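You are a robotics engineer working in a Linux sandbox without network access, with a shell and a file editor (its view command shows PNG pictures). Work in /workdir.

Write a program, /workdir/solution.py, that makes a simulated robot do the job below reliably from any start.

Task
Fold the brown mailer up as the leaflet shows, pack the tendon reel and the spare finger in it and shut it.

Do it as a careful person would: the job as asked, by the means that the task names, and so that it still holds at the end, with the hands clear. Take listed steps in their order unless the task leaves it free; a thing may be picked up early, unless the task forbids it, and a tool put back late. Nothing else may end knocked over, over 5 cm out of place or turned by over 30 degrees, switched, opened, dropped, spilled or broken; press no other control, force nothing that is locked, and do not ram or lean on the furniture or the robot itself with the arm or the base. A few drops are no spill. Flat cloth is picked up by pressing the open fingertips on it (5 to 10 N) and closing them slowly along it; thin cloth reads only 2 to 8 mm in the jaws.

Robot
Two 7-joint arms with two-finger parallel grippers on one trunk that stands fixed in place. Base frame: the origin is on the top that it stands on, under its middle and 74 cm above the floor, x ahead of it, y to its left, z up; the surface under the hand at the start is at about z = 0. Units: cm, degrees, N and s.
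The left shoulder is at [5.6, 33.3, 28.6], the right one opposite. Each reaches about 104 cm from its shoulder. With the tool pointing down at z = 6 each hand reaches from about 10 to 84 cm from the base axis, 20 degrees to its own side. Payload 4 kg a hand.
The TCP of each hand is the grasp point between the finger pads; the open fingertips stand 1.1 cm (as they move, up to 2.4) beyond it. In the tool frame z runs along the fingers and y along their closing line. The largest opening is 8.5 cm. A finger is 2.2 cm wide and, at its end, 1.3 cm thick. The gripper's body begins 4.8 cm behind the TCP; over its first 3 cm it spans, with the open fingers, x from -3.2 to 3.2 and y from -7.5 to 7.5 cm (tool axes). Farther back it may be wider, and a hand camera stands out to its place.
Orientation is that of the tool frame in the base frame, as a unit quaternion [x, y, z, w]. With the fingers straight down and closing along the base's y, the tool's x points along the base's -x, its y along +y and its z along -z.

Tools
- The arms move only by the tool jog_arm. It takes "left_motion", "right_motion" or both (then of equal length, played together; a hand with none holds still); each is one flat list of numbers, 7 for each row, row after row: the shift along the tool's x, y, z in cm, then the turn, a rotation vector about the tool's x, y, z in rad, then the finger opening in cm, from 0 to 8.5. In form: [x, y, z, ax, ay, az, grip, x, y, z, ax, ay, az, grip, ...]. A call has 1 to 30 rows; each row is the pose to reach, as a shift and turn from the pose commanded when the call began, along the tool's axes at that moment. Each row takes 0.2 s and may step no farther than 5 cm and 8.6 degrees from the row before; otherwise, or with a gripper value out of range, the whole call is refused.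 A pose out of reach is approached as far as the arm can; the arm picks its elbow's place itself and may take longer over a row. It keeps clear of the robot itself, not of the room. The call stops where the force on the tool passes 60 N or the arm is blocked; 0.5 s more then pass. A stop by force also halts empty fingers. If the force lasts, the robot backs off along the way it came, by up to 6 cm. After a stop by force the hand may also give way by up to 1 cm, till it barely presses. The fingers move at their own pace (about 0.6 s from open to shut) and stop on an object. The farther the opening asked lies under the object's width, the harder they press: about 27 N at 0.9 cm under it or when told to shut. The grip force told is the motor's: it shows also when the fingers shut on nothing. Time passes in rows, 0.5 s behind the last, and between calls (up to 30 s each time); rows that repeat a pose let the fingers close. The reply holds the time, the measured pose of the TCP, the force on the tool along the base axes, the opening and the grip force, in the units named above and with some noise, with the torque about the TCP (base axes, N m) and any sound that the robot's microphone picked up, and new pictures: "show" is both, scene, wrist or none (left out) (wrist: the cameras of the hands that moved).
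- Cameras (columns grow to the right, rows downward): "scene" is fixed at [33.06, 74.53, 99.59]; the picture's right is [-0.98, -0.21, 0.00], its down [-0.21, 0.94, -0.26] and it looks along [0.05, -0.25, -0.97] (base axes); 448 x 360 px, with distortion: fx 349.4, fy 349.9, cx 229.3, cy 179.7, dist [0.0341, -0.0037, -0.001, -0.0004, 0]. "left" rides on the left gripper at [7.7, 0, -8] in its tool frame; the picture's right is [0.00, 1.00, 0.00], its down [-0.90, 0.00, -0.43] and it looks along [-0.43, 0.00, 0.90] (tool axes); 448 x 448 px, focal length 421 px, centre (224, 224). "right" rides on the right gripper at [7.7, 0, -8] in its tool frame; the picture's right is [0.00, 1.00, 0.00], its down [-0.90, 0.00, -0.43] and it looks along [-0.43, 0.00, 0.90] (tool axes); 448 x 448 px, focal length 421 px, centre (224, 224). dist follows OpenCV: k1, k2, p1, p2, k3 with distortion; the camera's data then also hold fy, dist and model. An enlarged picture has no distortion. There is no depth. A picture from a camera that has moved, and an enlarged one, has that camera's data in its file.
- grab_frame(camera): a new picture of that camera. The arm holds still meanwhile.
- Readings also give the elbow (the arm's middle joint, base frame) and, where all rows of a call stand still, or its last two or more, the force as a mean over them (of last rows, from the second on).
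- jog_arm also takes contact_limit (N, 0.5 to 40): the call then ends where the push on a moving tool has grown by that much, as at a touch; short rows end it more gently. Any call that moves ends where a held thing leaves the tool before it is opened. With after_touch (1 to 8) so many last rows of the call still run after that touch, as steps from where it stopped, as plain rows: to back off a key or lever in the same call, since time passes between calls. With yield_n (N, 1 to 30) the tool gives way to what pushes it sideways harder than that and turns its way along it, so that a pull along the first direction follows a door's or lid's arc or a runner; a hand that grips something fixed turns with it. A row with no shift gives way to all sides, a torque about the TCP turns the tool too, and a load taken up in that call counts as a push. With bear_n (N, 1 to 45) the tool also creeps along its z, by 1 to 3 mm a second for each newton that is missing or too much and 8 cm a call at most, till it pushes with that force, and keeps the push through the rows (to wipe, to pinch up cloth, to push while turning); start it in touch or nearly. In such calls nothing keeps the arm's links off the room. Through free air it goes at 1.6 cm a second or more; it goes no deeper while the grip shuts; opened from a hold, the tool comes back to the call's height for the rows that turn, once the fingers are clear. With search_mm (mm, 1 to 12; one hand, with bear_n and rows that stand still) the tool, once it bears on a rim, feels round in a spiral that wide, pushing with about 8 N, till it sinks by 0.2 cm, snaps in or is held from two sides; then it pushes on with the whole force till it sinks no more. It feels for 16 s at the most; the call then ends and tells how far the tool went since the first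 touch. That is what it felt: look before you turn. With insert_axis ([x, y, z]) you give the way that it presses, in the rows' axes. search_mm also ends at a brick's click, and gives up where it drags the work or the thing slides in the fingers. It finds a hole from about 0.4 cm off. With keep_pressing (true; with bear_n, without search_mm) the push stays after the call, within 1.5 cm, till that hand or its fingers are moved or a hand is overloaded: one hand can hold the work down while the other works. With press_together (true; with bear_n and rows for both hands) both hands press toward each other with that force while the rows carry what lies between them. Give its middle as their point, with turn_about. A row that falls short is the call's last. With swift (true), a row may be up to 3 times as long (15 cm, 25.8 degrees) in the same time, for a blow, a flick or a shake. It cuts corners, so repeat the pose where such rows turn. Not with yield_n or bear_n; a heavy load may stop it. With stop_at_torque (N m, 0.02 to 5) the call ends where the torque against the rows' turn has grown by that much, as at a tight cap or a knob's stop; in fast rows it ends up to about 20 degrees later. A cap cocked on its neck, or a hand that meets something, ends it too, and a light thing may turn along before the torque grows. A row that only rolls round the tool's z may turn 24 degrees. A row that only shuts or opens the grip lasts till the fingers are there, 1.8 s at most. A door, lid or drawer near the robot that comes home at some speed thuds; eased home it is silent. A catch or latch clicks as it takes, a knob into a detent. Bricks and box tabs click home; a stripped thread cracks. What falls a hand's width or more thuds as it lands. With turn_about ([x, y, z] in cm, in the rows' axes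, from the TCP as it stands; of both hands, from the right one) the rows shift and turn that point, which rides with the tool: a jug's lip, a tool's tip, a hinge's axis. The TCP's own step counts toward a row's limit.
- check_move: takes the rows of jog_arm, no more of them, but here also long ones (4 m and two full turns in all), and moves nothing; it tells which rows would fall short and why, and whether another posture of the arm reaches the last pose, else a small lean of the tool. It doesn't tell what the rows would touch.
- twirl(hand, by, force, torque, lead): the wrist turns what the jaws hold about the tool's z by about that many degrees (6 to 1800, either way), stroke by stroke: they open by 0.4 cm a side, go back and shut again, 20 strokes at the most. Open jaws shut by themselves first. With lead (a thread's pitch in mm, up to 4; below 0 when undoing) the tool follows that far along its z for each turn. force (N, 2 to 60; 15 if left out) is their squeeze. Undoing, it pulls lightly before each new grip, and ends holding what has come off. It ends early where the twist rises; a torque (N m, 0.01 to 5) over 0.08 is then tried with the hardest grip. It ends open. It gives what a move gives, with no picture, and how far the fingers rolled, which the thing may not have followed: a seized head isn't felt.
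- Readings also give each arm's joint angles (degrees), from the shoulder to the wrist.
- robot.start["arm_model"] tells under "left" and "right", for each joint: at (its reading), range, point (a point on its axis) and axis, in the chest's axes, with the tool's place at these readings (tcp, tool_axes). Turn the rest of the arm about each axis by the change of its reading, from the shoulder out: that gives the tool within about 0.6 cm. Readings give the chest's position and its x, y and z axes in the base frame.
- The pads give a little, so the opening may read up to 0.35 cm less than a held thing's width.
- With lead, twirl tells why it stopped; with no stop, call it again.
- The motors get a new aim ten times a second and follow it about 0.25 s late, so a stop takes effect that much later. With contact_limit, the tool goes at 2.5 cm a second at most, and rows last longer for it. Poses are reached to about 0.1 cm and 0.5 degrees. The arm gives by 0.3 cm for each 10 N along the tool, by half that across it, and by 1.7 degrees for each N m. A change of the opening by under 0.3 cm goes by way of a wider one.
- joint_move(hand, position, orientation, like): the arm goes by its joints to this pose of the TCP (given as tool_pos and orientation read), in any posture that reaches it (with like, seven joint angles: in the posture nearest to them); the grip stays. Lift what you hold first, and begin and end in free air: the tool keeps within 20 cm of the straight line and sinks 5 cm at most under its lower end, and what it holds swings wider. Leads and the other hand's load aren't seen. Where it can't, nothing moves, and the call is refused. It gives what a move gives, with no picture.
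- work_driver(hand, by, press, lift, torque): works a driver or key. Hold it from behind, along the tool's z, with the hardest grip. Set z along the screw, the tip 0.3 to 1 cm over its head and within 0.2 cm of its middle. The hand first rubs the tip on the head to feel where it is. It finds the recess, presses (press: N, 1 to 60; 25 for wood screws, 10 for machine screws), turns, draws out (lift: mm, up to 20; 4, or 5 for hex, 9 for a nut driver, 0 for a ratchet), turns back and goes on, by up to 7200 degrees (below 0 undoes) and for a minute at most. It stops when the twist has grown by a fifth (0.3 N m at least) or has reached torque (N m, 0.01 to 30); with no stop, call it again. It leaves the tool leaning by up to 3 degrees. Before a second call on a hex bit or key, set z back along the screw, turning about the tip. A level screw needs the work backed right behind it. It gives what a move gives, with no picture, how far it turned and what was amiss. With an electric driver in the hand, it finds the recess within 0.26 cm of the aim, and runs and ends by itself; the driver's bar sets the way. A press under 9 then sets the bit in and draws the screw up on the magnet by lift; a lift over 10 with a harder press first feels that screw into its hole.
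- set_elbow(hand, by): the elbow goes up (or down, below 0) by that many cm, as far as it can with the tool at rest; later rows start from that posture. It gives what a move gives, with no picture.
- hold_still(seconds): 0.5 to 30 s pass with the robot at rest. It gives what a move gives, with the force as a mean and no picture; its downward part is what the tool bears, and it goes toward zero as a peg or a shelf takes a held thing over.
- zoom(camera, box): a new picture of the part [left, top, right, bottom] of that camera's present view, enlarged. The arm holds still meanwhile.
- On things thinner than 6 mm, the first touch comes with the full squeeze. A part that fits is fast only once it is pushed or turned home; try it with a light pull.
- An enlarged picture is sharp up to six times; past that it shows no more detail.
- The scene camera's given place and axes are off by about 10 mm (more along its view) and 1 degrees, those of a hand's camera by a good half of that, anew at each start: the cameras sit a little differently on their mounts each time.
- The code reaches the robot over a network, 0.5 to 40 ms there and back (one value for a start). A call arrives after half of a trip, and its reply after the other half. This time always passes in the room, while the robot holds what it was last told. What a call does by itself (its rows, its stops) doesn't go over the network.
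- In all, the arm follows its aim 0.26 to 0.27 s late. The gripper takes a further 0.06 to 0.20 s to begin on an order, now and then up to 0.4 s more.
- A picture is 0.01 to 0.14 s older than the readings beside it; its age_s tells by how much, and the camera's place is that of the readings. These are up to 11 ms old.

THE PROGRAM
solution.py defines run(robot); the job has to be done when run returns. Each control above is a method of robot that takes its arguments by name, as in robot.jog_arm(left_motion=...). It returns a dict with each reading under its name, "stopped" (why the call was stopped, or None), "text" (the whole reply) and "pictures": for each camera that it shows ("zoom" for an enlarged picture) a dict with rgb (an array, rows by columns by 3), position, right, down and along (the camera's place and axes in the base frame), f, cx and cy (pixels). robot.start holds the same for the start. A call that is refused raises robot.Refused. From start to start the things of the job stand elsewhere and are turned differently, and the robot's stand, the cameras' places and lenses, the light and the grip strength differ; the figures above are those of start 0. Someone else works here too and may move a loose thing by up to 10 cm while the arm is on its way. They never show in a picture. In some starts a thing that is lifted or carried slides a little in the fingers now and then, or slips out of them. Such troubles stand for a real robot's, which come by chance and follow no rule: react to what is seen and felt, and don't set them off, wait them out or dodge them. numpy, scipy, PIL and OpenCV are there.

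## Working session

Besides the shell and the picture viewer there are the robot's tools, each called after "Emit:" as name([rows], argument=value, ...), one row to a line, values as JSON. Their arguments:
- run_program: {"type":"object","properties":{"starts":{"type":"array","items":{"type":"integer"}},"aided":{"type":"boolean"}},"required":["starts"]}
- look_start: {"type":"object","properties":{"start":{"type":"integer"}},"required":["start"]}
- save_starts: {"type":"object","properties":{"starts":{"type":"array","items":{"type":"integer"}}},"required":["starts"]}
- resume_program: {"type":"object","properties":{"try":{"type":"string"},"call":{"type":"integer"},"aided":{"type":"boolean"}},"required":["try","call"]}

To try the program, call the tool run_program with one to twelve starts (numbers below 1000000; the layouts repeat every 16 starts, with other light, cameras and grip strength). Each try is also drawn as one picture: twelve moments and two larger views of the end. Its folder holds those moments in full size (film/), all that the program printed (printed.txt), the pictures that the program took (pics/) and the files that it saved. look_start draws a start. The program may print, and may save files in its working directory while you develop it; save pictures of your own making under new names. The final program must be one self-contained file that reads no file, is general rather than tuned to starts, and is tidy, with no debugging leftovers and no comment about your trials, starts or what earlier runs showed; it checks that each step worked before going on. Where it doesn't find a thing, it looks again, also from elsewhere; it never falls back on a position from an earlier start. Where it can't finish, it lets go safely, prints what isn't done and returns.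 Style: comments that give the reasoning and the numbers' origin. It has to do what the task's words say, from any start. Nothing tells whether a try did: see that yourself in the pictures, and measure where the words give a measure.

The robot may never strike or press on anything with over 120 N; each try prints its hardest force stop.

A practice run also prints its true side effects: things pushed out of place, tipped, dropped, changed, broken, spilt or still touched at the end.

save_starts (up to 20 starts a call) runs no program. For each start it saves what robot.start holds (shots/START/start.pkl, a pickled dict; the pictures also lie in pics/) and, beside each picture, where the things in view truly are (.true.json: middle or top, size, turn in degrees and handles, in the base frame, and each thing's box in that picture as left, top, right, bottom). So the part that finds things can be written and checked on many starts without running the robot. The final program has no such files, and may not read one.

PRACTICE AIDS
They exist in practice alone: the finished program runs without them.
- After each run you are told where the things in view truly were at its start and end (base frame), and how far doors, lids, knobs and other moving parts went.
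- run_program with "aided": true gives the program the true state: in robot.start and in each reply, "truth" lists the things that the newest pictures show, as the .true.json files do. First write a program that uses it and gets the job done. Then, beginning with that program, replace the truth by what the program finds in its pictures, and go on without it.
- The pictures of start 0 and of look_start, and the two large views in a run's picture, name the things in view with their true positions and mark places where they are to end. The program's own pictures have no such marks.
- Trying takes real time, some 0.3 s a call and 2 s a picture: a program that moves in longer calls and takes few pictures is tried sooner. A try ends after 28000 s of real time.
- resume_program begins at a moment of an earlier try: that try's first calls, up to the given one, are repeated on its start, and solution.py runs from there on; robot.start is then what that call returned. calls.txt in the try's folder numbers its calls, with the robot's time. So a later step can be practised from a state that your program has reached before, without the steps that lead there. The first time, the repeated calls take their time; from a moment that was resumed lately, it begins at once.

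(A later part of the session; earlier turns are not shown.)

```bash
cd /workdir; for s in 50 54; do echo "#### $s"; ./lg runs/076_start$s 0 190 | awk '/== 11 /{exit} {print}'; done
```

```text
#### 50
 69s c46 survey [27.54 43.31 -108.15] [0.1 0.1 -0.2] Table(yaw=-135.0, low=array([-86.5, -26. ]), high=array([35.5, 43.5])) [57.8 15.4 -137.35] [(array([38.48, 64.62, -44.01]), array([0.2, 0
 69s c46 == 0 raise the front wall [140s] [27.5 43.3 -108.2]
 82s c52 glance1 prior [0.1 0.1 -0.2] fit [-0.1 0. 0.1] 0.92/0.12 free 0.95 
 90s c57 hold right base [3.4 3.6 0.7] lean 35 g 6.82
 90s c57 bend left m 2.1 axis [-0.5 -0. 0.9] cam [0. -1. 0.] tip [3.2 -12.2 0.3]
 133s c80 find2 prior [-0.4 0.3 -0.4] err [0.1 0. -0.2] 0.98/0.05 fw=71(71) 
 133s c80 == 1 raise the back wall [264s] [27.5 43.4 -108.2]
 142s c84 glance3 prior [0.1 0. -0.2] fit [-0.1 0.1 -0.6] 0.85/0.05 free 0.85 
 152s c90 hold right flap [17.6 -0. 0.4] lean 20 g 7.04
 152s c90 bend left m 2.2 axis [-0.2 -0. 1. ] cam [0. -1. 0.] tip [-3.1 27.8 0.2]
 200s c113 find4 prior [-0.2 0.3 0.7] err [0. 0. 0.4] 0.95/0.06 bw=59(57) lid=16(18) 
 200s c113 == 2 set the back wall upright [401s] [27.5 43.5 -108.6]
 222s c119 glance5 prior [0. 0. 0.4] fit [0. 0. 0.4] 0.95/0.04 free 0.95 
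 231s c124 hold right flap [17.6 -0. 0.4] lean 20 g 6.91
 231s c124 bend left m 1.8 axis [-0. 0.3 1. ] cam [1. 0. 0.] tip [-4. 11.2 16.3]
 275s c139 find6 prior [-0.1 0.2 -0.5] err [0.1 0.2 -0.2] 0.99/0.05 bw=96(94) lid=-46(-43) lbe=-48(-46) rbe=-48(-46) 
 275s c139 == 3 fold in the left back ear [549s] [27.6 43.4 -108.2]
 308s c142 item spare finger [38.44 64.53 -44.33] 1.00 [0.2 0. -0.3]
 310s c144 item tendon reel [49.3 59.1 0. ] 0.96 [-0.1 0.2 -172. ]
 310s c144 slide 6.0 [27.57 43.35 -108.19] [27.57 43.35 -78.19]
 324s c148 glance7 prior [0.1 0.2 -0.2] fit [-0.1 -0.1 -0.7] 0.99/0.19 free 0.99 
 330s c150 hold right pinch [4.1 -5.1 3.4] lean 15 g 0.28
 343s c158 find8 prior [-0.1 0. -0.1] err [-0.2 0. 0.1] 0.98/0.05 bw=91(89) 
 357s c164 glance9 prior [-0.2 0. 0.1] fit [0.1 0.1 0.2] 0.97/0.08 free 0.97 
 363s c166 hold right pinch [4.1 -5.1 3.4] lean 15 g 0.22
 363s c166 bend left m 1.8 axis [-0.7 0.2 0.6] cam [0.7 0. 0.7] tip [-10.1 9.4 3.6]
 380s c173 find10 prior [-0.1 0. 0.1] err [0. 0. 0.1] 0.99/0.06 bw=85(85) lbe=84(82) 
 380s c173 == 4 fold in the left front ear [772s] [27.7 43. -77.9]
 393s c176 bend left m 1.9 axis [-0.3 0. 1. ] cam [0.5 -0.9 0.2] tip [-12.9 -6.6 3. ]
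 408s c182 find11 prior [-0.1 0. 0.1] err [0. 0. 0.1] 0.98/0.05 bw=88(87) lfe=86(86) 
 408s c182 == 5 fold in the right back ear [861s] [27.7 43. -77.9]
 425s c186 item spare finger [38.34 64.69 -44.18] 1.00 [0. 0. -0.2]
 428s c188 item tendon reel [49.1 59.2 0. ] 0.97 [0.1 0.1 -172. ]
 428s c188 slide 31.0 [27.69 43.04 -77.93] [36.69 34.04 42.07]
 440s c193 glance12 prior [0. 0. 0.1] fit [-0.2 0. -0.2] 1.00/0.22 free 1.00 
 446s c195 hold right pinch [2.6 -5.1 3.4] lean 15 g 0.26
 469s c205 hold left pinch [4.1 -5.1 3.4] lean 15 g 0.24
 483s c213 find13 prior [-0.3 -0.1 -0.8] err [-0.1 0. -0.6] 0.97/0.04 bw=85(84) 
 501s c219 glance14 prior [-0.1 0. -0.6] fit [0. 0.1 -0.4] 0.92/0.06 free 0.92 
 506s c221 hold right pinch [-4.1 -5.1 3.4] lean 15 g 0.24
 506s c221 bend left m 1.0 axis [0.7 0.2 0.6] cam [-0.7 0.4 0.6] tip [10.4 9.4 3.3]
 522s c228 find15 prior [-0.1 -0.1 0.5] err [0. 0. 0.4] 0.98/0.05 bw=77(76) rbe=78(78) 
 522s c228 == 6 fold in the right front ear [1105s] [36.8 34.1 42.4]
 536s c234 bend left m 1.9 axis [0.3 0. 1. ] cam [-0.5 -0.9 0.2] tip [12.9 -6.6 3. ]
 550s c240 find16 prior [-0.1 -0.1 0.5] err [-0.1 -0.1 0.5] 0.99/0.05 bw=86(85) rfe=84(85) 
 550s c240 == 7 raise the right side [1222s] [36.8 34. 42.5]
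 554s c241 bend left m 1.9 axis [0.3 0.2 0.9] cam [0.1 -1. 0.2] tip [17.5 1.2 -0.6]
 577s c251 find17 prior [0. 0. 0.5] err [0. -0.1 0.6] 0.98/0.05 bw=84(83) lfe=92(85) row=52(40) rwt=5(25) riw=4(5) 
 577s c251 == 8 roll in and lock the right side [1325s] [36.8 34. 42.6]
 577s c251 == square
 590s c254 bend left m 3.0 axis [-0. -0. 1.] cam [0. 1. 0.] tip [8.4 3. 6.2]
 607s c262 find18 prior [0. 0. 0.5] err [0. 0.1 0.5] 0.99/0.05 bw=86(85) lid=-46(-44) lbe=81(82) rbe=78(77) lfe=95(85) row=41(30) rwt=7(25) 
 613s c263 bend left m 1.2 axis [-0. 0.2 1. ] cam [0. -1. 0.2] tip [18.4 -1.1 8. ]
 649s c274 find19 prior [0. 0. 0.5] err [-0.1 0. 0.4] 0.90/0.05 bw=87(86) rbe=90(77) lfe=96(85) row=90(29) rwt=90(25) riw=90(4) 
 662s c279 glance20 prior [-0.1 0. 0.4] fit [-0.1 -0.1 -0.2] 0.61/0.07 free 0.59 
 662s c279 bend left m 3.0 axis [-0. -0. 1.] cam [1. 0. 0.] tip [8.4 0. 6.3]
 693s c289 find21 prior [-0.1 -0.4 1.4] err [-0.1 -0.1 -0.4] 0.95/0.05 bw=90(89) rbe=88(74) rfe=84(74) row=14(12) rwt=16(24) riw=12(4) 
 708s c294 glance22 prior [-0.1 -0.1 -0.4] fit [-0.1 0. -0.2] 0.97/0.07 free 0.97 
 713s c296 hold right pinch [-4.1 -5.1 3.4] lean 15 g 0.24
 713s c296 bend left m 1.2 axis [-0. -0. 1.] cam [0. -1. 0.] tip [18.4 1.2 7.7]
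 748s c307 find23 prior [0. -0.1 0.5] err [-0.1 -0.1 0.5] 0.95/0.06 bw=92(90) rbe=87(79) rfe=89(74) row=12(12) rwt=19(24) riw=12(4) 
 754s c308 bend left m 1.2 axis [-0. -0. 1.] cam [0. -1. 0.] tip [18.4 0. 7.7]
 814s c321 find24 prior [0. 0. -0.5] err [0. 0. -0.5] 0.90/0.05 bw=90(88) rbe=90(79) row=90(14) rwt=90(24) riw=90(4) 
 814s c321 == 9 raise the left side [1997s] [36.5 34.2 40.5]
 829s c328 glance25 prior [0. 0. 0.5] fit [0. -0.1 -0.3] 0.78/0.04 free 0.78 
 835s c330 hold left pinch [4.1 -5.1 3.4] lean 15 g 0.27
 835s c330 bend right m 2.1 axis [-0.3 -0. 1. ] cam [0. 1. 0.] tip [-17.4 -2.4 -0.8]
 857s c340 find26 prior [0.1 0. 0.4] err [0.2 0.2 0.2] 0.96/0.06 bw=85(86) rbe=90(78) row=90(16) rwt=90(24) riw=90(4) low=47(41) lwt=11(26) liw=7(3) 
 857s c340 == 10 roll in and lock the left side [2070s] [36.5 34.5 40.2]
 862s c341 bend right m 1.2 axis [-0. -0.2 1. ] cam [0. 1. 0.2] tip [-18.4 2.3 8. ]
 884s c346 heard ['heard: click']
 890s c351 find27 prior [-0.1 0. 0.3] err [-0.1 0.1 0.3] 0.98/0.05 bw=86(85) rbe=90(78) row=90(16) rwt=90(24) riw=90(4) low=90(90) lwt=90(82) liw=90(97) 
#### 54
 68s c46 survey [28.8 44.58 -84.34] [0.1 0.1 -0.3] Table(yaw=-135.5, low=array([-86.5, -26.5]), high=array([35.5, 43.5])) [53.4 13.2 -126.57] [(array([49.9 , 63.6 , -87.56]), array([0.1, 0. 
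 68s c46 == 0 raise the front wall [142s] [28.8 44.6 -84.3]
 76s c51 glance1 prior [0.1 0.1 -0.3] fit [0.3 -0.1 -0.8] 0.92/0.23 free 0.92 
 82s c54 hold left base [3.1 3.6 0.7] lean 35 g 6.30
 82s c54 bend right m 1.4 axis [0.5 0.2 0.9] cam [0. 1. -0.2] tip [4.9 -12.2 0.5]
 97s c62 flap slipped
 140s c85 find2 prior [0.1 0. -0.3] err [0.1 0.1 0.1] 0.99/0.05 fw=71(72) 
 140s c85 == 1 raise the back wall [288s] [29. 44.6 -83.9]
 161s c88 item spare finger [49.78 63.66 -87.27] 0.98 [0. -0.1 0.7]
 164s c90 item tendon reel [57.95 48.7 0. ] 0.96 [0.2 0.2 175. ]
 164s c90 slide 11.0 [29.01 44.55 -83.94] [23.01 47.55 -53.94]
 173s c94 glance3 prior [0.1 0.1 0.1] fit [0. 0. -1.2] 0.92/0.19 free 0.97 
 179s c96 hold right pinch [4.1 -5.1 3.4] lean 15 g 0.23
 195s c105 find4 prior [0.1 0. 0. ] err [0. 0.1 -0.1] 0.98/0.05 
 214s c113 glance5 prior [0. 0.1 -0.1] fit [-0.1 0.3 -0.6] 0.91/0.05 free 0.91 
 224s c119 hold right flap [17.6 0. 0.3] lean 20 g 7.01
 224s c119 bend left m 1.6 axis [-0.5 -0. 0.9] cam [0. -1. 0.] tip [-3.2 27.8 0.3]
 273s c143 find6 prior [-0.2 0.6 -0.1] err [-0.2 0.1 0.5] 0.98/0.06 bw=59(58) lid=16(18) 
 273s c143 == 2 set the back wall upright [546s] [22.9 47.5 -53.5]
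 286s c147 glance7 prior [-0.2 0.1 0.5] fit [0. 0.1 0.3] 0.94/0.05 free 0.94 
 294s c152 hold right flap [17.6 0. 0.3] lean 20 g 7.06
 294s c152 bend left m 1.8 axis [0.2 0.3 0.9] cam [-1. 0.1 0.2] tip [4. 11.2 16.3]
 340s c168 find8 prior [-0.2 0.5 0.6] err [-0.1 0.2 0.1] 0.97/0.05 bw=95(93) lid=-46(-46) lbe=-47(-46) rbe=-45(-46) 
 340s c168 == 3 fold in the left back ear [689s] [22.9 47.5 -53.9]
 355s c172 glance9 prior [-0.1 0.2 0.1] fit [-0.2 0.1 0.3] 0.97/0.08 free 0.97 
 361s c174 hold right pinch [2.7 -5.1 3.3] lean 30 g 0.23
 361s c174 bend left m 2.4 axis [-0.7 0.2 0.6] cam [0.7 0.4 0.6] tip [-10.4 9.4 3.3]
 378s c181 find10 prior [0.1 -0.1 0.3] err [0. 0.1 0.4] 0.94/0.06 bw=84(83) lbe=86(84) 
 378s c181 == 4 fold in the left front ear [778s] [23.1 47.4 -53.6]
 387s c184 bend left m 1.8 axis [-0.3 0.3 0.9] cam [-0. -1. 0.3] tip [-12.7 -6.3 3.4]
 405s c193 find11 prior [0. 0. 0.1] err [0. 0.1 0.2] 0.98/0.05 bw=86(85) lfe=83(83) 
 405s c193 == 5 fold in the right back ear [861s] [23. 47.3 -53.8]
 435s c198 item spare finger [53.45 61.73 -86.17] 0.89 [0.1 0. 0.8]
 435s c198 TROUBLE the spare finger has been moved
 453s c209 find12 prior [0.1 0. 0.2] err [-0.1 0. 0.3] 1.00/0.05 bw=85(85) rbe=-44(-44) 
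 470s c212 item tendon reel [59.05 48.9 0. ] 0.93 [-0.2 0.2 -180. ]
 470s c212 TROUBLE the tendon reel has been moved
 488s c222 find13 prior [-0.1 0. 0.3] err [-0.1 -0.1 0.3] 0.98/0.05 bw=85(85) rbe=-44(-44) 
 505s c225 item spare finger [53.59 61.7 -86.87] 1.00 [0.1 0.1 0.1]
 507s c227 item tendon reel [59.1 49. 0. ] 0.97 [-0.2 0.1 -180. ]
 507s c227 slide 33.0 [22.85 47.41 -53.68] [31.85 38.41 76.32]
 514s c230 glance14 prior [-0.1 -0.1 0.3] fit [0. -0.4 0.4] 0.97/0.13 free 0.96 
 520s c232 hold right pinch [2.7 -5.1 3.3] lean 30 g 0.25
 540s c240 hold left pinch [2.7 -5.1 3.3] lean 30 g 0.21
 556s c248 find15 prior [-0.1 0. 0.3] err [-0.2 0.2 0.1] 0.97/0.04 bw=86(84) 
 567s c252 glance16 prior [-0.2 0.2 0.1] fit [0. 0.1 0. ] 0.99/0.08 free 0.99 
 573s c254 hold right pinch [-4.1 -5.1 3.4] lean 15 g 0.24
 573s c254 bend left m 2.2 axis [0.7 0.2 0.6] cam [0.7 -0.4 -0.6] tip [10.5 9.3 3.3]
 590s c261 find17 prior [0. 0. 0.1] err [0. 0. -0.1] 0.97/0.05 bw=76(76) rbe=78(78) 
 590s c261 == 6 fold in the right front ear [1261s] [31.5 38.6 75.9]
 594s c262 bend left m 1.9 axis [0.3 0. 1. ] cam [-0.5 -0.9 0.2] tip [12.9 -6.6 3. ]
 612s c271 find18 prior [0. 0. 0.1] err [0. 0. 0.] 0.98/0.05 bw=84(83) rfe=85(84) 
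 612s c271 == 7 raise the right side [1346s] [31.5 38.6 76. ]
 616s c272 bend left m 2.1 axis [0.3 -0. 1. ] cam [0. -1. -0.] tip [17.4 2.4 -0.8]
 639s c282 find19 prior [0. -0.1 0.2] err [0.1 -0.1 0.4] 0.97/0.05 bw=82(82) row=43(40) rwt=18(26) riw=11(4) 
 639s c282 == 8 roll in and lock the right side [1440s] [31.6 38.7 76.4]
 639s c282 == square
 650s c284 bend left m 3.0 axis [-0. -0. 1.] cam [0. 1. 0.] tip [8.4 3. 6.2]
 667s c292 find20 prior [0. 0. 0.2] err [-0.1 0. 0. ] 0.98/0.05 bw=85(84) lid=-46(-44) lbe=85(84) rbe=78(78) rwt=16(26) 
 685s c300 glance21 prior [-0.1 0. 0. ] fit [-0.3 -0.2 0.5] 0.95/0.07 free 0.95 
 691s c302 hold right pinch [-4.2 -5.1 3.3] lean 30 g 0.24
 691s c302 bend left m 1.2 axis [-0. -0. 1.] cam [0. -1. 0.] tip [18.4 0. 7.7]
 727s c313 find22 prior [0.1 -0.1 0. ] err [0.1 -0.2 0.3] 0.96/0.05 bw=80(79) rbe=88(65) rfe=91(84) row=32(28) rwt=13(25) riw=10(3) 
 727s c313 == square
 751s c324 glance23 prior [0.1 -0.1 0.3] fit [0.2 0.1 -0.8] 0.88/0.06 free 0.87 
 757s c326 hold right pinch [-4.1 -5.1 3.4] lean 15 g 0.25
 757s c326 bend left m 3.0 axis [-0. -0. 1.] cam [0. 1. 0.] tip [8.4 3. 6.2]
 777s c334 find24 prior [0.1 -0.1 0.4] err [0. -0.1 0.1] 0.96/0.05 bw=79(78) lid=-44(-44) lbe=86(84) rbe=88(64) rwt=16(25) riw=13(3) 
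 799s c342 glance25 prior [0. -0.1 0.1] fit [-0.3 -0.2 0.6] 0.91/0.07 free 0.92 
 805s c344 hold right pinch [-4.2 -5.1 3.3] lean 30 g 0.24
 805s c344 bend left m 1.2 axis [-0. -0. 1.] cam [0. -1. 0.] tip [18.4 -1.2 7.7]
 840s c355 find26 prior [-0.2 0. 0.4] err [0.1 -0.1 0.5] 0.96/0.05 bw=78(78) rbe=88(64) rfe=90(84) row=33(29) rwt=11(22) riw=8(3) 
 840s c355 == square
 866s c364 glance27 prior [0.1 -0.1 0.5] fit [0.2 0. -0.4] 0.83/0.05 free 0.84 
 872s c366 hold right pinch [-4.1 -5.1 3.4] lean 15 g 0.24
 872s c366 bend left m 3.0 axis [-0. -0. 1.] cam [0. 1. 0.] tip [8.4 3. 6.2]
 894s c374 find28 prior [0.1 0. 0.6] err [0. 0. 0.3] 0.95/0.05 bw=75(75) lid=-44(-44) lbe=85(84) rbe=86(61) rwt=14(22) riw=11(3) 
 920s c384 glance29 prior [-0.1 0. 0.3] fit [-0.4 -0.2 0.5] 0.97/0.08 free 0.95 
 926s c386 hold right pinch [-4.2 -5.1 3.3] lean 30 g 0.25
 926s c386 bend left m 1.2 axis [-0. -0. 1.] cam [0. 1. 0.] tip [18.4 -1.2 7.7]
 962s c397 find30 prior [-0.1 0. 0.3] err [0. 0. 0.] 0.96/0.05 bw=80(78) rbe=89(63) row=32(28) rwt=10(21) riw=9(3) 
 962s c397 == square
 977s c404 glance31 prior [0. 0. 0.] fit [0.2 0. -0.7] 0.89/0.06 free 0.88 
 983s c406 hold right pinch [-4.1 -5.1 3.4] lean 15 g 0.25
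 983s c406 bend left m 3.0 axis [-0. -0. 1.] cam [0. 1. 0.] tip [8.4 3. 6.2]
1004s c414 find32 prior [0.1 -0.1 0. ] err [0. 0. -0.2] 0.96/0.05 bw=79(78) lid=-44(-44) lbe=86(84) rbe=88(61) rwt=13(21) riw=12(3) 
1036s c430 glance33 prior [0. 0. -0.2] fit [-0.3 -0.2 0. ] 0.97/0.08 free 0.98 
1042s c432 hold right pinch [-4.2 -5.1 3.3] lean 30 g 0.26
1042s c432 bend left m 1.0 axis [-0. -0. 1.] cam [0. 1. 0.] tip [18.4 -0. 7.7]
1079s c443 find34 prior [0. -0.1 -0.2] err [0. 0. -0.5] 0.94/0.06 bw=79(78) rbe=88(62) row=32(27) rwt=9(21) riw=8(3) 
1079s c443 == square
1095s c450 glance35 prior [0. 0. -0.5] fit [0.1 0. -1. ] 0.87/0.06 free 0.86 
1101s c452 hold right pinch [-4.1 -5.1 3.4] lean 15 g 0.24
1101s c452 bend left m 3.0 axis [-0. -0. 1.] cam [0. 1. 0.] tip [8.4 3. 6.2]
1123s c460 find36 prior [0.1 -0.1 -0.4] err [0. -0.1 -0.8] 0.96/0.05 bw=78(78) lid=-44(-44) lbe=85(84) rbe=89(61) rwt=13(21) riw=12(3) 
1156s c475 glance37 prior [0. -0.1 0.2] fit [-0.2 -0.2 0.8] 0.93/0.06 free 0.92 
1162s c477 hold right pinch [-2.7 -5.1 3.3] lean 30 g 0.23
1162s c477 bend left m 1.2 axis [-0. -0.2 1. ] cam [0. -1. -0.2] tip [18.4 1.1 8. ]
1196s c489 find38 prior [0.1 -0.1 0.3] err [0.1 0. 0.3] 0.93/0.06 bw=82(82) rbe=92(61) rfe=90(74) row=17(14) rwt=14(21) riw=9(3) 
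1196s c489 == square
1218s c497 glance39 prior [0.1 0. 0.3] fit [0.2 0. -0.8] 0.83/0.07 free 0.82 
1223s c499 hold right pinch [-4.1 -5.1 3.4] lean 15 g 0.24
1223s c499 bend left m 3.0 axis [-0. -0. 1.] cam [0. 1. 0.] tip [8.4 3. 6.2]
1246s c508 find40 prior [0.2 -0.1 0.2] err [0.1 0. -0.1] 0.95/0.05 bw=86(85) lid=-46(-44) lbe=84(84) rbe=92(61) rfe=85(74) rwt=15(22) riw=11(3) 
1269s c517 glance41 prior [0.1 0. -0.1] fit [-0.1 -0.1 0.6] 0.93/0.07 free 0.93 
1275s c519 hold right pinch [-2.7 -5.1 3.3] lean 30 g 0.25
1275s c519 bend left m 1.1 axis [-0. -0.2 1. ] cam [0. -1. -0.2] tip [18.4 2.3 8. ]
1311s c531 find42 prior [0. -0.1 -0.4] err [0. -0.1 -0.5] 0.93/0.06 bw=92(92) rfe=90(75) row=90(15) rwt=90(22) riw=90(3) 
1311s c531 == 9 raise the left side [2901s] [30.6 38.7 74.5]
1323s c537 glance43 prior [0. -0.1 -0.5] fit [-0.1 -0.1 -0.8] 0.79/0.04 free 0.79 
1329s c539 hold left pinch [4.1 -5.1 3.4] lean 15 g 0.23
1329s c539 bend right m 1.9 axis [-0.3 -0.2 0.9] cam [0.1 -1. -0.2] tip [-17.5 3.6 -0.6]
1351s c549 find44 prior [-0.3 -0.1 0.4] err [0. 0. 0.3] 0.96/0.06 bw=88(88) rbe=90(78) rfe=90(75) row=90(11) rwt=90(22) riw=90(3) low=38(40) lwt=20(26) liw=14(5) 
1351s c549 == 10 roll in and lock the left side [3006s] [30.7 38.8 74.3]
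1356s c550 bend right m 1.2 axis [-0. -0. 1.] cam [0. -1. 0.] tip [-18.4 1.2 7.7]
1391s c561 find45 prior [-0.3 -0.1 0.4] err [-0.1 -0.1 0.2] 0.93/0.07 bw=87(87) rbe=90(78) rfe=90(77) row=90(12) rwt=90(22) riw=90(3) low=54(90) lwt=90(73) liw=32(65) 
1397s c562 bend right m 1.2 axis [-0.5 -0.2 0.8] cam [0.1 -1. -0.2] tip [-8.5 2.5 5.5]
1412s c564 heard ['heard: click']
1420s c570 find46 prior [-0.3 -0.1 0.4] err [0. -0.1 0.1] 0.95/0.05 bw=87(86) rbe=90(78) rfe=90(78) row=90(13) rwt=90(22) riw=90(3) low=90(90) lwt=90(82) liw=90(97) 
```

```bash
cd /workdir; for s in 47 57; do echo "#### $s"; ./lg runs/076_start$s 6 170 | grep -v "glance\|item" | head -60; done
```

```text
#### 47
 528s c228 == 6 fold in the right front ear [1077s] [34.5 27.1 31.2]
 533s c230 bend left m 1.8 axis [0.3 0.3 0.9] cam [0. -1. 0.3] tip [12.7 -6.3 3.4]
 548s c236 find16 prior [0.1 0. 0.1] err [0.1 -0.1 0. ] 0.98/0.05 bw=73(73) rfe=89(88) 
 548s c236 == 7 raise the right side [1156s] [34.6 27.1 31. ]
 558s c238 bend left m 2.1 axis [0.3 -0. 1. ] cam [0. 1. -0.] tip [17.4 2.4 -0.8]
 582s c248 find17 prior [0.1 0. 0.2] err [0. -0.1 -0.1] 0.98/0.05 bw=75(74) row=43(40) rwt=16(25) riw=11(7) 
 582s c248 == 8 roll in and lock the right side [1283s] [34.5 27.2 30.9]
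 582s c248 == square
 590s c249 bend left m 3.0 axis [-0. -0. 1.] cam [0. 1. 0.] tip [8.4 3. 6.2]
 608s c257 find18 prior [0.1 0. 0.2] err [-0.1 -0.1 0.1] 0.98/0.05 bw=76(76) lid=-45(-44) lbe=83(83) rbe=80(80) rwt=16(25) 
 614s c258 bend left m 1.2 axis [-0. 0.2 1. ] cam [0. -1. 0.2] tip [18.4 0.1 8. ]
 654s c269 find19 prior [0.1 0. 0.2] err [0.1 -0.2 0.2] 0.97/0.06 bw=82(82) rbe=88(81) row=48(52) rwt=88(36) riw=20(72) 
 654s c269 == square
 700s c291 hold left pinch [2.5 -5.1 3.4] lean 0 g 0.22
 700s c291 bend right m 1.2 axis [-0.3 -0.2 0.9] cam [-0.7 0.7 -0.1] tip [-8.4 3. 6.6]
 715s c299 find21 prior [-0.1 0. -0.1] err [-0.1 0.2 -0.5] 0.99/0.07 bw=83(83) lid=-45(-44) lbe=83(84) rbe=88(81) rwt=86(36) riw=19(72) 
 743s c313 hold right pinch [-4.1 -5.1 3.4] lean 15 g 0.24
 743s c313 bend left m 1.2 axis [0.5 -0. 0.8] cam [0. -1. -0.] tip [8.8 1.2 4.9]
 781s c324 find23 prior [-0.1 0. -0.4] err [0.1 -0.2 -0.4] 0.95/0.06 bw=83(83) rbe=89(81) row=48(52) rwt=91(36) riw=16(72) 
 781s c324 == square
 804s c334 hold left pinch [2.5 -5.1 3.4] lean 0 g 0.24
 804s c334 bend right m 1.3 axis [-0.3 -0.2 0.9] cam [-0.7 0.7 -0.1] tip [-8.4 3. 6.6]
 820s c343 find25 prior [0.4 0. -0.4] err [-0.2 0.2 -0.7] 0.98/0.07 bw=84(83) lid=-45(-43) lbe=81(81) rbe=88(81) rwt=90(36) riw=15(72) 
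 844s c354 hold right pinch [-4.1 -5.1 3.4] lean 15 g 0.25
 844s c354 bend left m 1.2 axis [0.5 0.2 0.8] cam [0.1 -1. 0.2] tip [8.9 -1.3 5.1]
 882s c365 find27 prior [-0.3 -0.1 0.3] err [0.1 -0.2 0.4] 0.98/0.07 bw=83(82) rbe=90(81) row=50(52) rwt=87(36) riw=23(73) 
 882s c365 == square
 899s c373 hold left pinch [2.5 -5.1 3.4] lean 0 g 0.26
 899s c373 bend right m 1.3 axis [-0.3 -0.2 0.9] cam [-0.7 0.7 -0.1] tip [-8.4 3. 6.6]
 914s c381 find29 prior [-0.2 0. 0.4] err [-0.1 0.2 0.1] 0.99/0.07 bw=84(83) lid=-45(-44) lbe=83(84) rbe=89(81) rwt=89(36) riw=24(72) 
 936s c391 hold right pinch [-4.1 -5.1 3.4] lean 15 g 0.26
 936s c391 bend left m 1.2 axis [0.5 -0. 0.8] cam [0. -1. -0.] tip [8.6 0. 5. ]
 975s c402 find31 prior [-0.2 -0.1 0.2] err [0.2 -0.2 0.2] 0.97/0.06 bw=83(82) rbe=88(80) row=48(52) rwt=91(36) riw=16(73) 
 975s c402 == square
 998s c412 hold left pinch [2.5 -5.1 3.4] lean 0 g 0.22
 998s c412 bend right m 1.4 axis [-0.3 -0.2 0.9] cam [-0.7 0.7 -0.1] tip [-8.4 3. 6.6]
1013s c420 find33 prior [0.2 0. 0.1] err [-0.2 0.2 -0.2] 0.99/0.07 bw=83(83) lid=-45(-44) lbe=83(84) rbe=87(81) rwt=90(36) riw=15(72) 
1033s c429 hold right pinch [-4.1 -5.1 3.4] lean 15 g 0.25
1033s c429 bend left m 1.2 axis [0.5 -0. 0.8] cam [0. 1. -0.] tip [8.8 -0. 4.9]
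1074s c440 find35 prior [-0.3 -0.1 -0.1] err [0.1 -0.1 -0.3] 0.98/0.06 bw=85(84) rbe=90(82) row=49(52) rwt=91(36) riw=16(73) 
1081s c441 bend left m 1.2 axis [0.5 -0.2 0.8] cam [0.1 1. 0.2] tip [8.8 2.5 5.2]
1120s c452 find36 prior [-0.4 0. -0.1] err [0. 0. -0.3] 0.99/0.06 bw=84(83) rbe=90(81) row=47(52) rwt=91(36) riw=16(73) 
1129s c453 bend left m 1.2 axis [0.5 -0.2 0.8] cam [-0.1 -1. -0.2] tip [9. 2.5 5.1]
1164s c464 find37 prior [-0.4 0. -0.1] err [0.1 -0.1 -0.2] 0.98/0.06 bw=83(83) rbe=89(81) row=49(52) rwt=91(36) riw=16(73) 
1164s c464 == square
1187s c474 hold left pinch [2.5 -5.1 3.4] lean 0 g 0.25
1187s c474 bend right m 1.5 axis [-0.3 -0.2 0.9] cam [-0.7 0.7 -0.1] tip [-8.4 3. 6.6]
1201s c482 find39 prior [0.2 -0.1 -0.3] err [-0.2 0.1 -0.6] 0.99/0.07 bw=84(83) lid=-45(-44) lbe=82(82) rbe=90(81) rwt=90(36) riw=15(73) 
1227s c496 hold right pinch [-4.1 -5.1 3.4] lean 15 g 0.23
1227s c496 bend left m 1.2 axis [0.5 0.2 0.8] cam [0.1 -1. 0.2] tip [8.8 -2.5 5.2]
1262s c507 find41 prior [-0.1 0. 0.3] err [0.1 -0.1 0.3] 0.97/0.06 bw=83(83) rbe=91(81) row=48(52) rwt=91(36) riw=16(73) 
1262s c507 == square
1286s c517 hold left pinch [2.5 -5.1 3.4] lean 0 g 0.22
1286s c517 bend right m 1.6 axis [-0.3 -0.2 0.9] cam [-0.7 0.7 -0.1] tip [-8.4 3. 6.6]
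1300s c525 find43 prior [-0.1 -0.1 0.1] err [-0.2 0.1 -0.1] 0.99/0.07 bw=84(83) lid=-45(-44) lbe=80(80) rbe=92(81) rwt=90(36) riw=15(73) 
1320s c534 hold right pinch [-4.1 -5.1 3.4] lean 15 g 0.24
1320s c534 bend left m 1.2 axis [0.5 -0. 0.8] cam [0. 1. -0.] tip [8.8 -1.2 4.9]
1359s c545 find45 prior [-0.1 0. -0.1] err [0. -0.1 -0.2] 0.97/0.06 bw=83(83) rbe=90(81) row=47(52) rwt=91(36) riw=16(73) 
1359s c545 == square
1377s c553 hold left pinch [2.5 -5.1 3.4] lean 0 g 0.24
#### 57
 477s c218 == 6 fold in the right front ear [1018s] [23.9 46.1 -68.6]
 488s c221 bend right m 1.9 axis [0.3 0. 1. ] cam [0.5 0.9 -0.2] tip [12.9 -6.6 3. ]
 504s c228 find14 prior [0.1 0. 0.5] err [0. 0. 0.5] 0.98/0.05 bw=80(80) rfe=86(86) 
 504s c228 == 7 raise the right side [1109s] [24. 46.1 -68.5]
 525s c235 slide 18.0 [24.04 46.11 -68.51] [36.04 37.11 261.49]
 543s c241 hold right pinch [4.1 -5.1 3.4] lean 15 g 0.20
 558s c249 find16 prior [0.1 -0.1 0.4] err [0. 0. 0.4] 0.98/0.04 bw=82(81) 
 573s c256 hold left pinch [-2.6 -5.1 3.4] lean 15 g 0.26
 573s c256 bend right m 1.3 axis [0.3 -0. 1. ] cam [0. -1. -0.] tip [17.4 2.4 -0.8]
 597s c266 find18 prior [0.1 0. 0.5] err [-0.1 -0.1 0.3] 0.98/0.05 bw=82(82) row=43(42) rwt=18(24) riw=11(6) 
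 597s c266 == 8 roll in and lock the right side [1347s] [35.9 37.1 -99.7]
 597s c266 == square
 603s c267 bend right m 3.0 axis [0.2 -0.1 1. ] cam [-1. -0. 0.2] tip [8.4 3. 6.4]
 618s c275 find19 prior [0.2 0. -0.4] err [-0.1 0.1 -0.6] 0.97/0.05 bw=83(83) lid=-47(-46) lbe=82(80) rbe=77(79) rwt=18(24) 
 625s c276 bend right m 1.1 axis [-0. -0. 1.] cam [0. -1. 0.] tip [18.4 0. 7.7]
 664s c287 find20 prior [0. 0. -0.4] err [-0.2 -0.1 -0.5] 0.96/0.07 bw=83(83) rbe=90(81) row=51(51) rwt=83(42) riw=14(68) 
 664s c287 == square
 681s c295 hold right pinch [2.6 -5.1 3.4] lean 15 g 0.24
 681s c295 bend left m 3.0 axis [-0. -0. 1.] cam [0. 1. 0.] tip [-8.4 3. 6.2]
 697s c303 find22 prior [-0.4 0. 0.4] err [0.1 0.2 0.3] 0.98/0.06 bw=84(82) lid=-47(-46) lbe=79(77) rbe=88(80) rwt=87(42) riw=18(68) 
 720s c313 hold left pinch [-2.7 -5.1 3.3] lean 30 g 0.22
 720s c313 bend right m 1.2 axis [0.5 -0.4 0.8] cam [-0.2 -0.9 -0.3] tip [8.9 2.6 5.6]
 760s c325 find24 prior [0. 0. -0.5] err [0. -0.1 -0.5] 0.96/0.07 bw=82(81) rbe=90(80) row=51(51) rwt=88(41) riw=14(69) 
 760s c325 == square
 780s c333 hold right pinch [2.6 -5.1 3.4] lean 15 g 0.28
 780s c333 bend left m 2.8 axis [-0. -0. 1.] cam [0. 1. 0.] tip [-8.4 3. 6.2]
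 800s c341 find26 prior [0. -0.1 0.3] err [0.1 0.1 0.2] 0.97/0.06 bw=83(82) lid=-46(-46) lbe=77(76) rbe=93(80) rwt=91(41) riw=17(69) 
 823s c352 hold left pinch [-2.7 -5.1 3.3] lean 30 g 0.24
 823s c352 bend right m 1.2 axis [0.5 -0.4 0.8] cam [-0.2 -0.9 -0.3] tip [8.9 2.6 5.6]
 865s c364 find28 prior [0. -0.1 0.3] err [-0.1 -0.1 0.1] 0.98/0.07 bw=83(82) rbe=90(80) row=51(51) rwt=78(41) riw=17(70) 
 865s c364 == square
 882s c372 hold right pinch [2.6 -5.1 3.4] lean 15 g 0.23
 882s c372 bend left m 3.0 axis [-0. -0. 1.] cam [0. 1. 0.] tip [-8.4 3. 6.2]
 902s c380 find30 prior [0. -0.1 0.2] err [0.1 0.1 0. ] 0.97/0.06 bw=85(83) lid=-47(-46) lbe=76(75) rbe=88(80) rwt=83(41) riw=21(70) 
 926s c390 hold left pinch [-2.7 -5.1 3.3] lean 30 g 0.25
 926s c390 bend right m 1.2 axis [0.5 -0.4 0.8] cam [-0.2 -0.9 -0.3] tip [8.9 2.6 5.6]
 965s c402 find32 prior [0. -0.1 -0.1] err [0. -0.2 -0.1] 0.95/0.07 bw=83(82) rbe=90(80) row=51(51) rwt=88(41) riw=14(70) 
 965s c402 == square
 986s c410 hold right pinch [2.6 -5.1 3.4] lean 15 g 0.22
 986s c410 bend left m 2.8 axis [-0. -0. 1.] cam [0. 1. 0.] tip [-8.4 3. 6.2]
1002s c418 find34 prior [-0.1 0. 0.1] err [0.1 0.1 0. ] 0.96/0.05 bw=84(83) lid=-46(-46) lbe=73(74) rbe=88(80) rwt=91(41) riw=17(70) 
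1024s c427 hold left pinch [-2.7 -5.1 3.3] lean 30 g 0.21
1024s c427 bend right m 1.2 axis [0.5 -0.4 0.8] cam [-0.2 -0.9 -0.3] tip [8.9 2.6 5.6]
1066s c439 find36 prior [0.3 0. 0.2] err [-0.1 -0.1 -0.1] 0.96/0.06 bw=83(82) rbe=90(80) row=51(51) rwt=87(41) riw=13(70) 
1066s c439 == square
1083s c447 hold right pinch [2.6 -5.1 3.4] lean 15 g 0.23
1083s c447 bend left m 3.0 axis [-0. -0. 1.] cam [0. 1. 0.] tip [-8.4 3. 6.2]
1100s c455 find38 prior [-0.3 0. 0. ] err [0.1 0.2 -0.1] 0.96/0.06 bw=84(83) lid=-47(-46) lbe=75(74) rbe=89(80) rwt=90(41) riw=16(70) 
1123s c465 hold left pinch [-2.7 -5.1 3.3] lean 30 g 0.23
1123s c465 bend right m 1.2 axis [0.5 -0.4 0.8] cam [-0.2 -0.9 -0.3] tip [8.9 2.6 5.6]
1164s c477 find40 prior [0.2 0. -0.4] err [-0.1 0. -0.5] 0.97/0.07 bw=83(82) rbe=90(80) row=51(51) rwt=79(41) riw=17(70) 
1164s c477 == square
1180s c485 hold right pinch [2.6 -5.1 3.4] lean 15 g 0.24
1180s c485 bend left m 3.0 axis [-0. -0. 1.] cam [0. 1. 0.] tip [-8.4 3. 6.2]
1199s c494 find42 prior [-0.3 -0.1 -0.1] err [0. 0.2 -0.3] 0.96/0.06 bw=85(83) lid=-47(-46) lbe=70(68) rbe=89(80) rwt=83(41) riw=22(70) 
1222s c504 hold left pinch [-2.7 -5.1 3.3] lean 30 g 0.22
1222s c504 bend right m 1.2 axis [0.5 -0.4 0.8] cam [-0.2 -0.9 -0.3] tip [8.9 2.6 5.6]
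1264s c516 find44 prior [0. 0. -0.1] err [-0.1 -0.1 -0.3] 0.98/0.07 bw=83(82) rbe=90(81) row=51(51) rwt=78(41) riw=17(72) 
1264s c516 == square
1282s c524 hold right pinch [2.6 -5.1 3.4] lean 15 g 0.24
```

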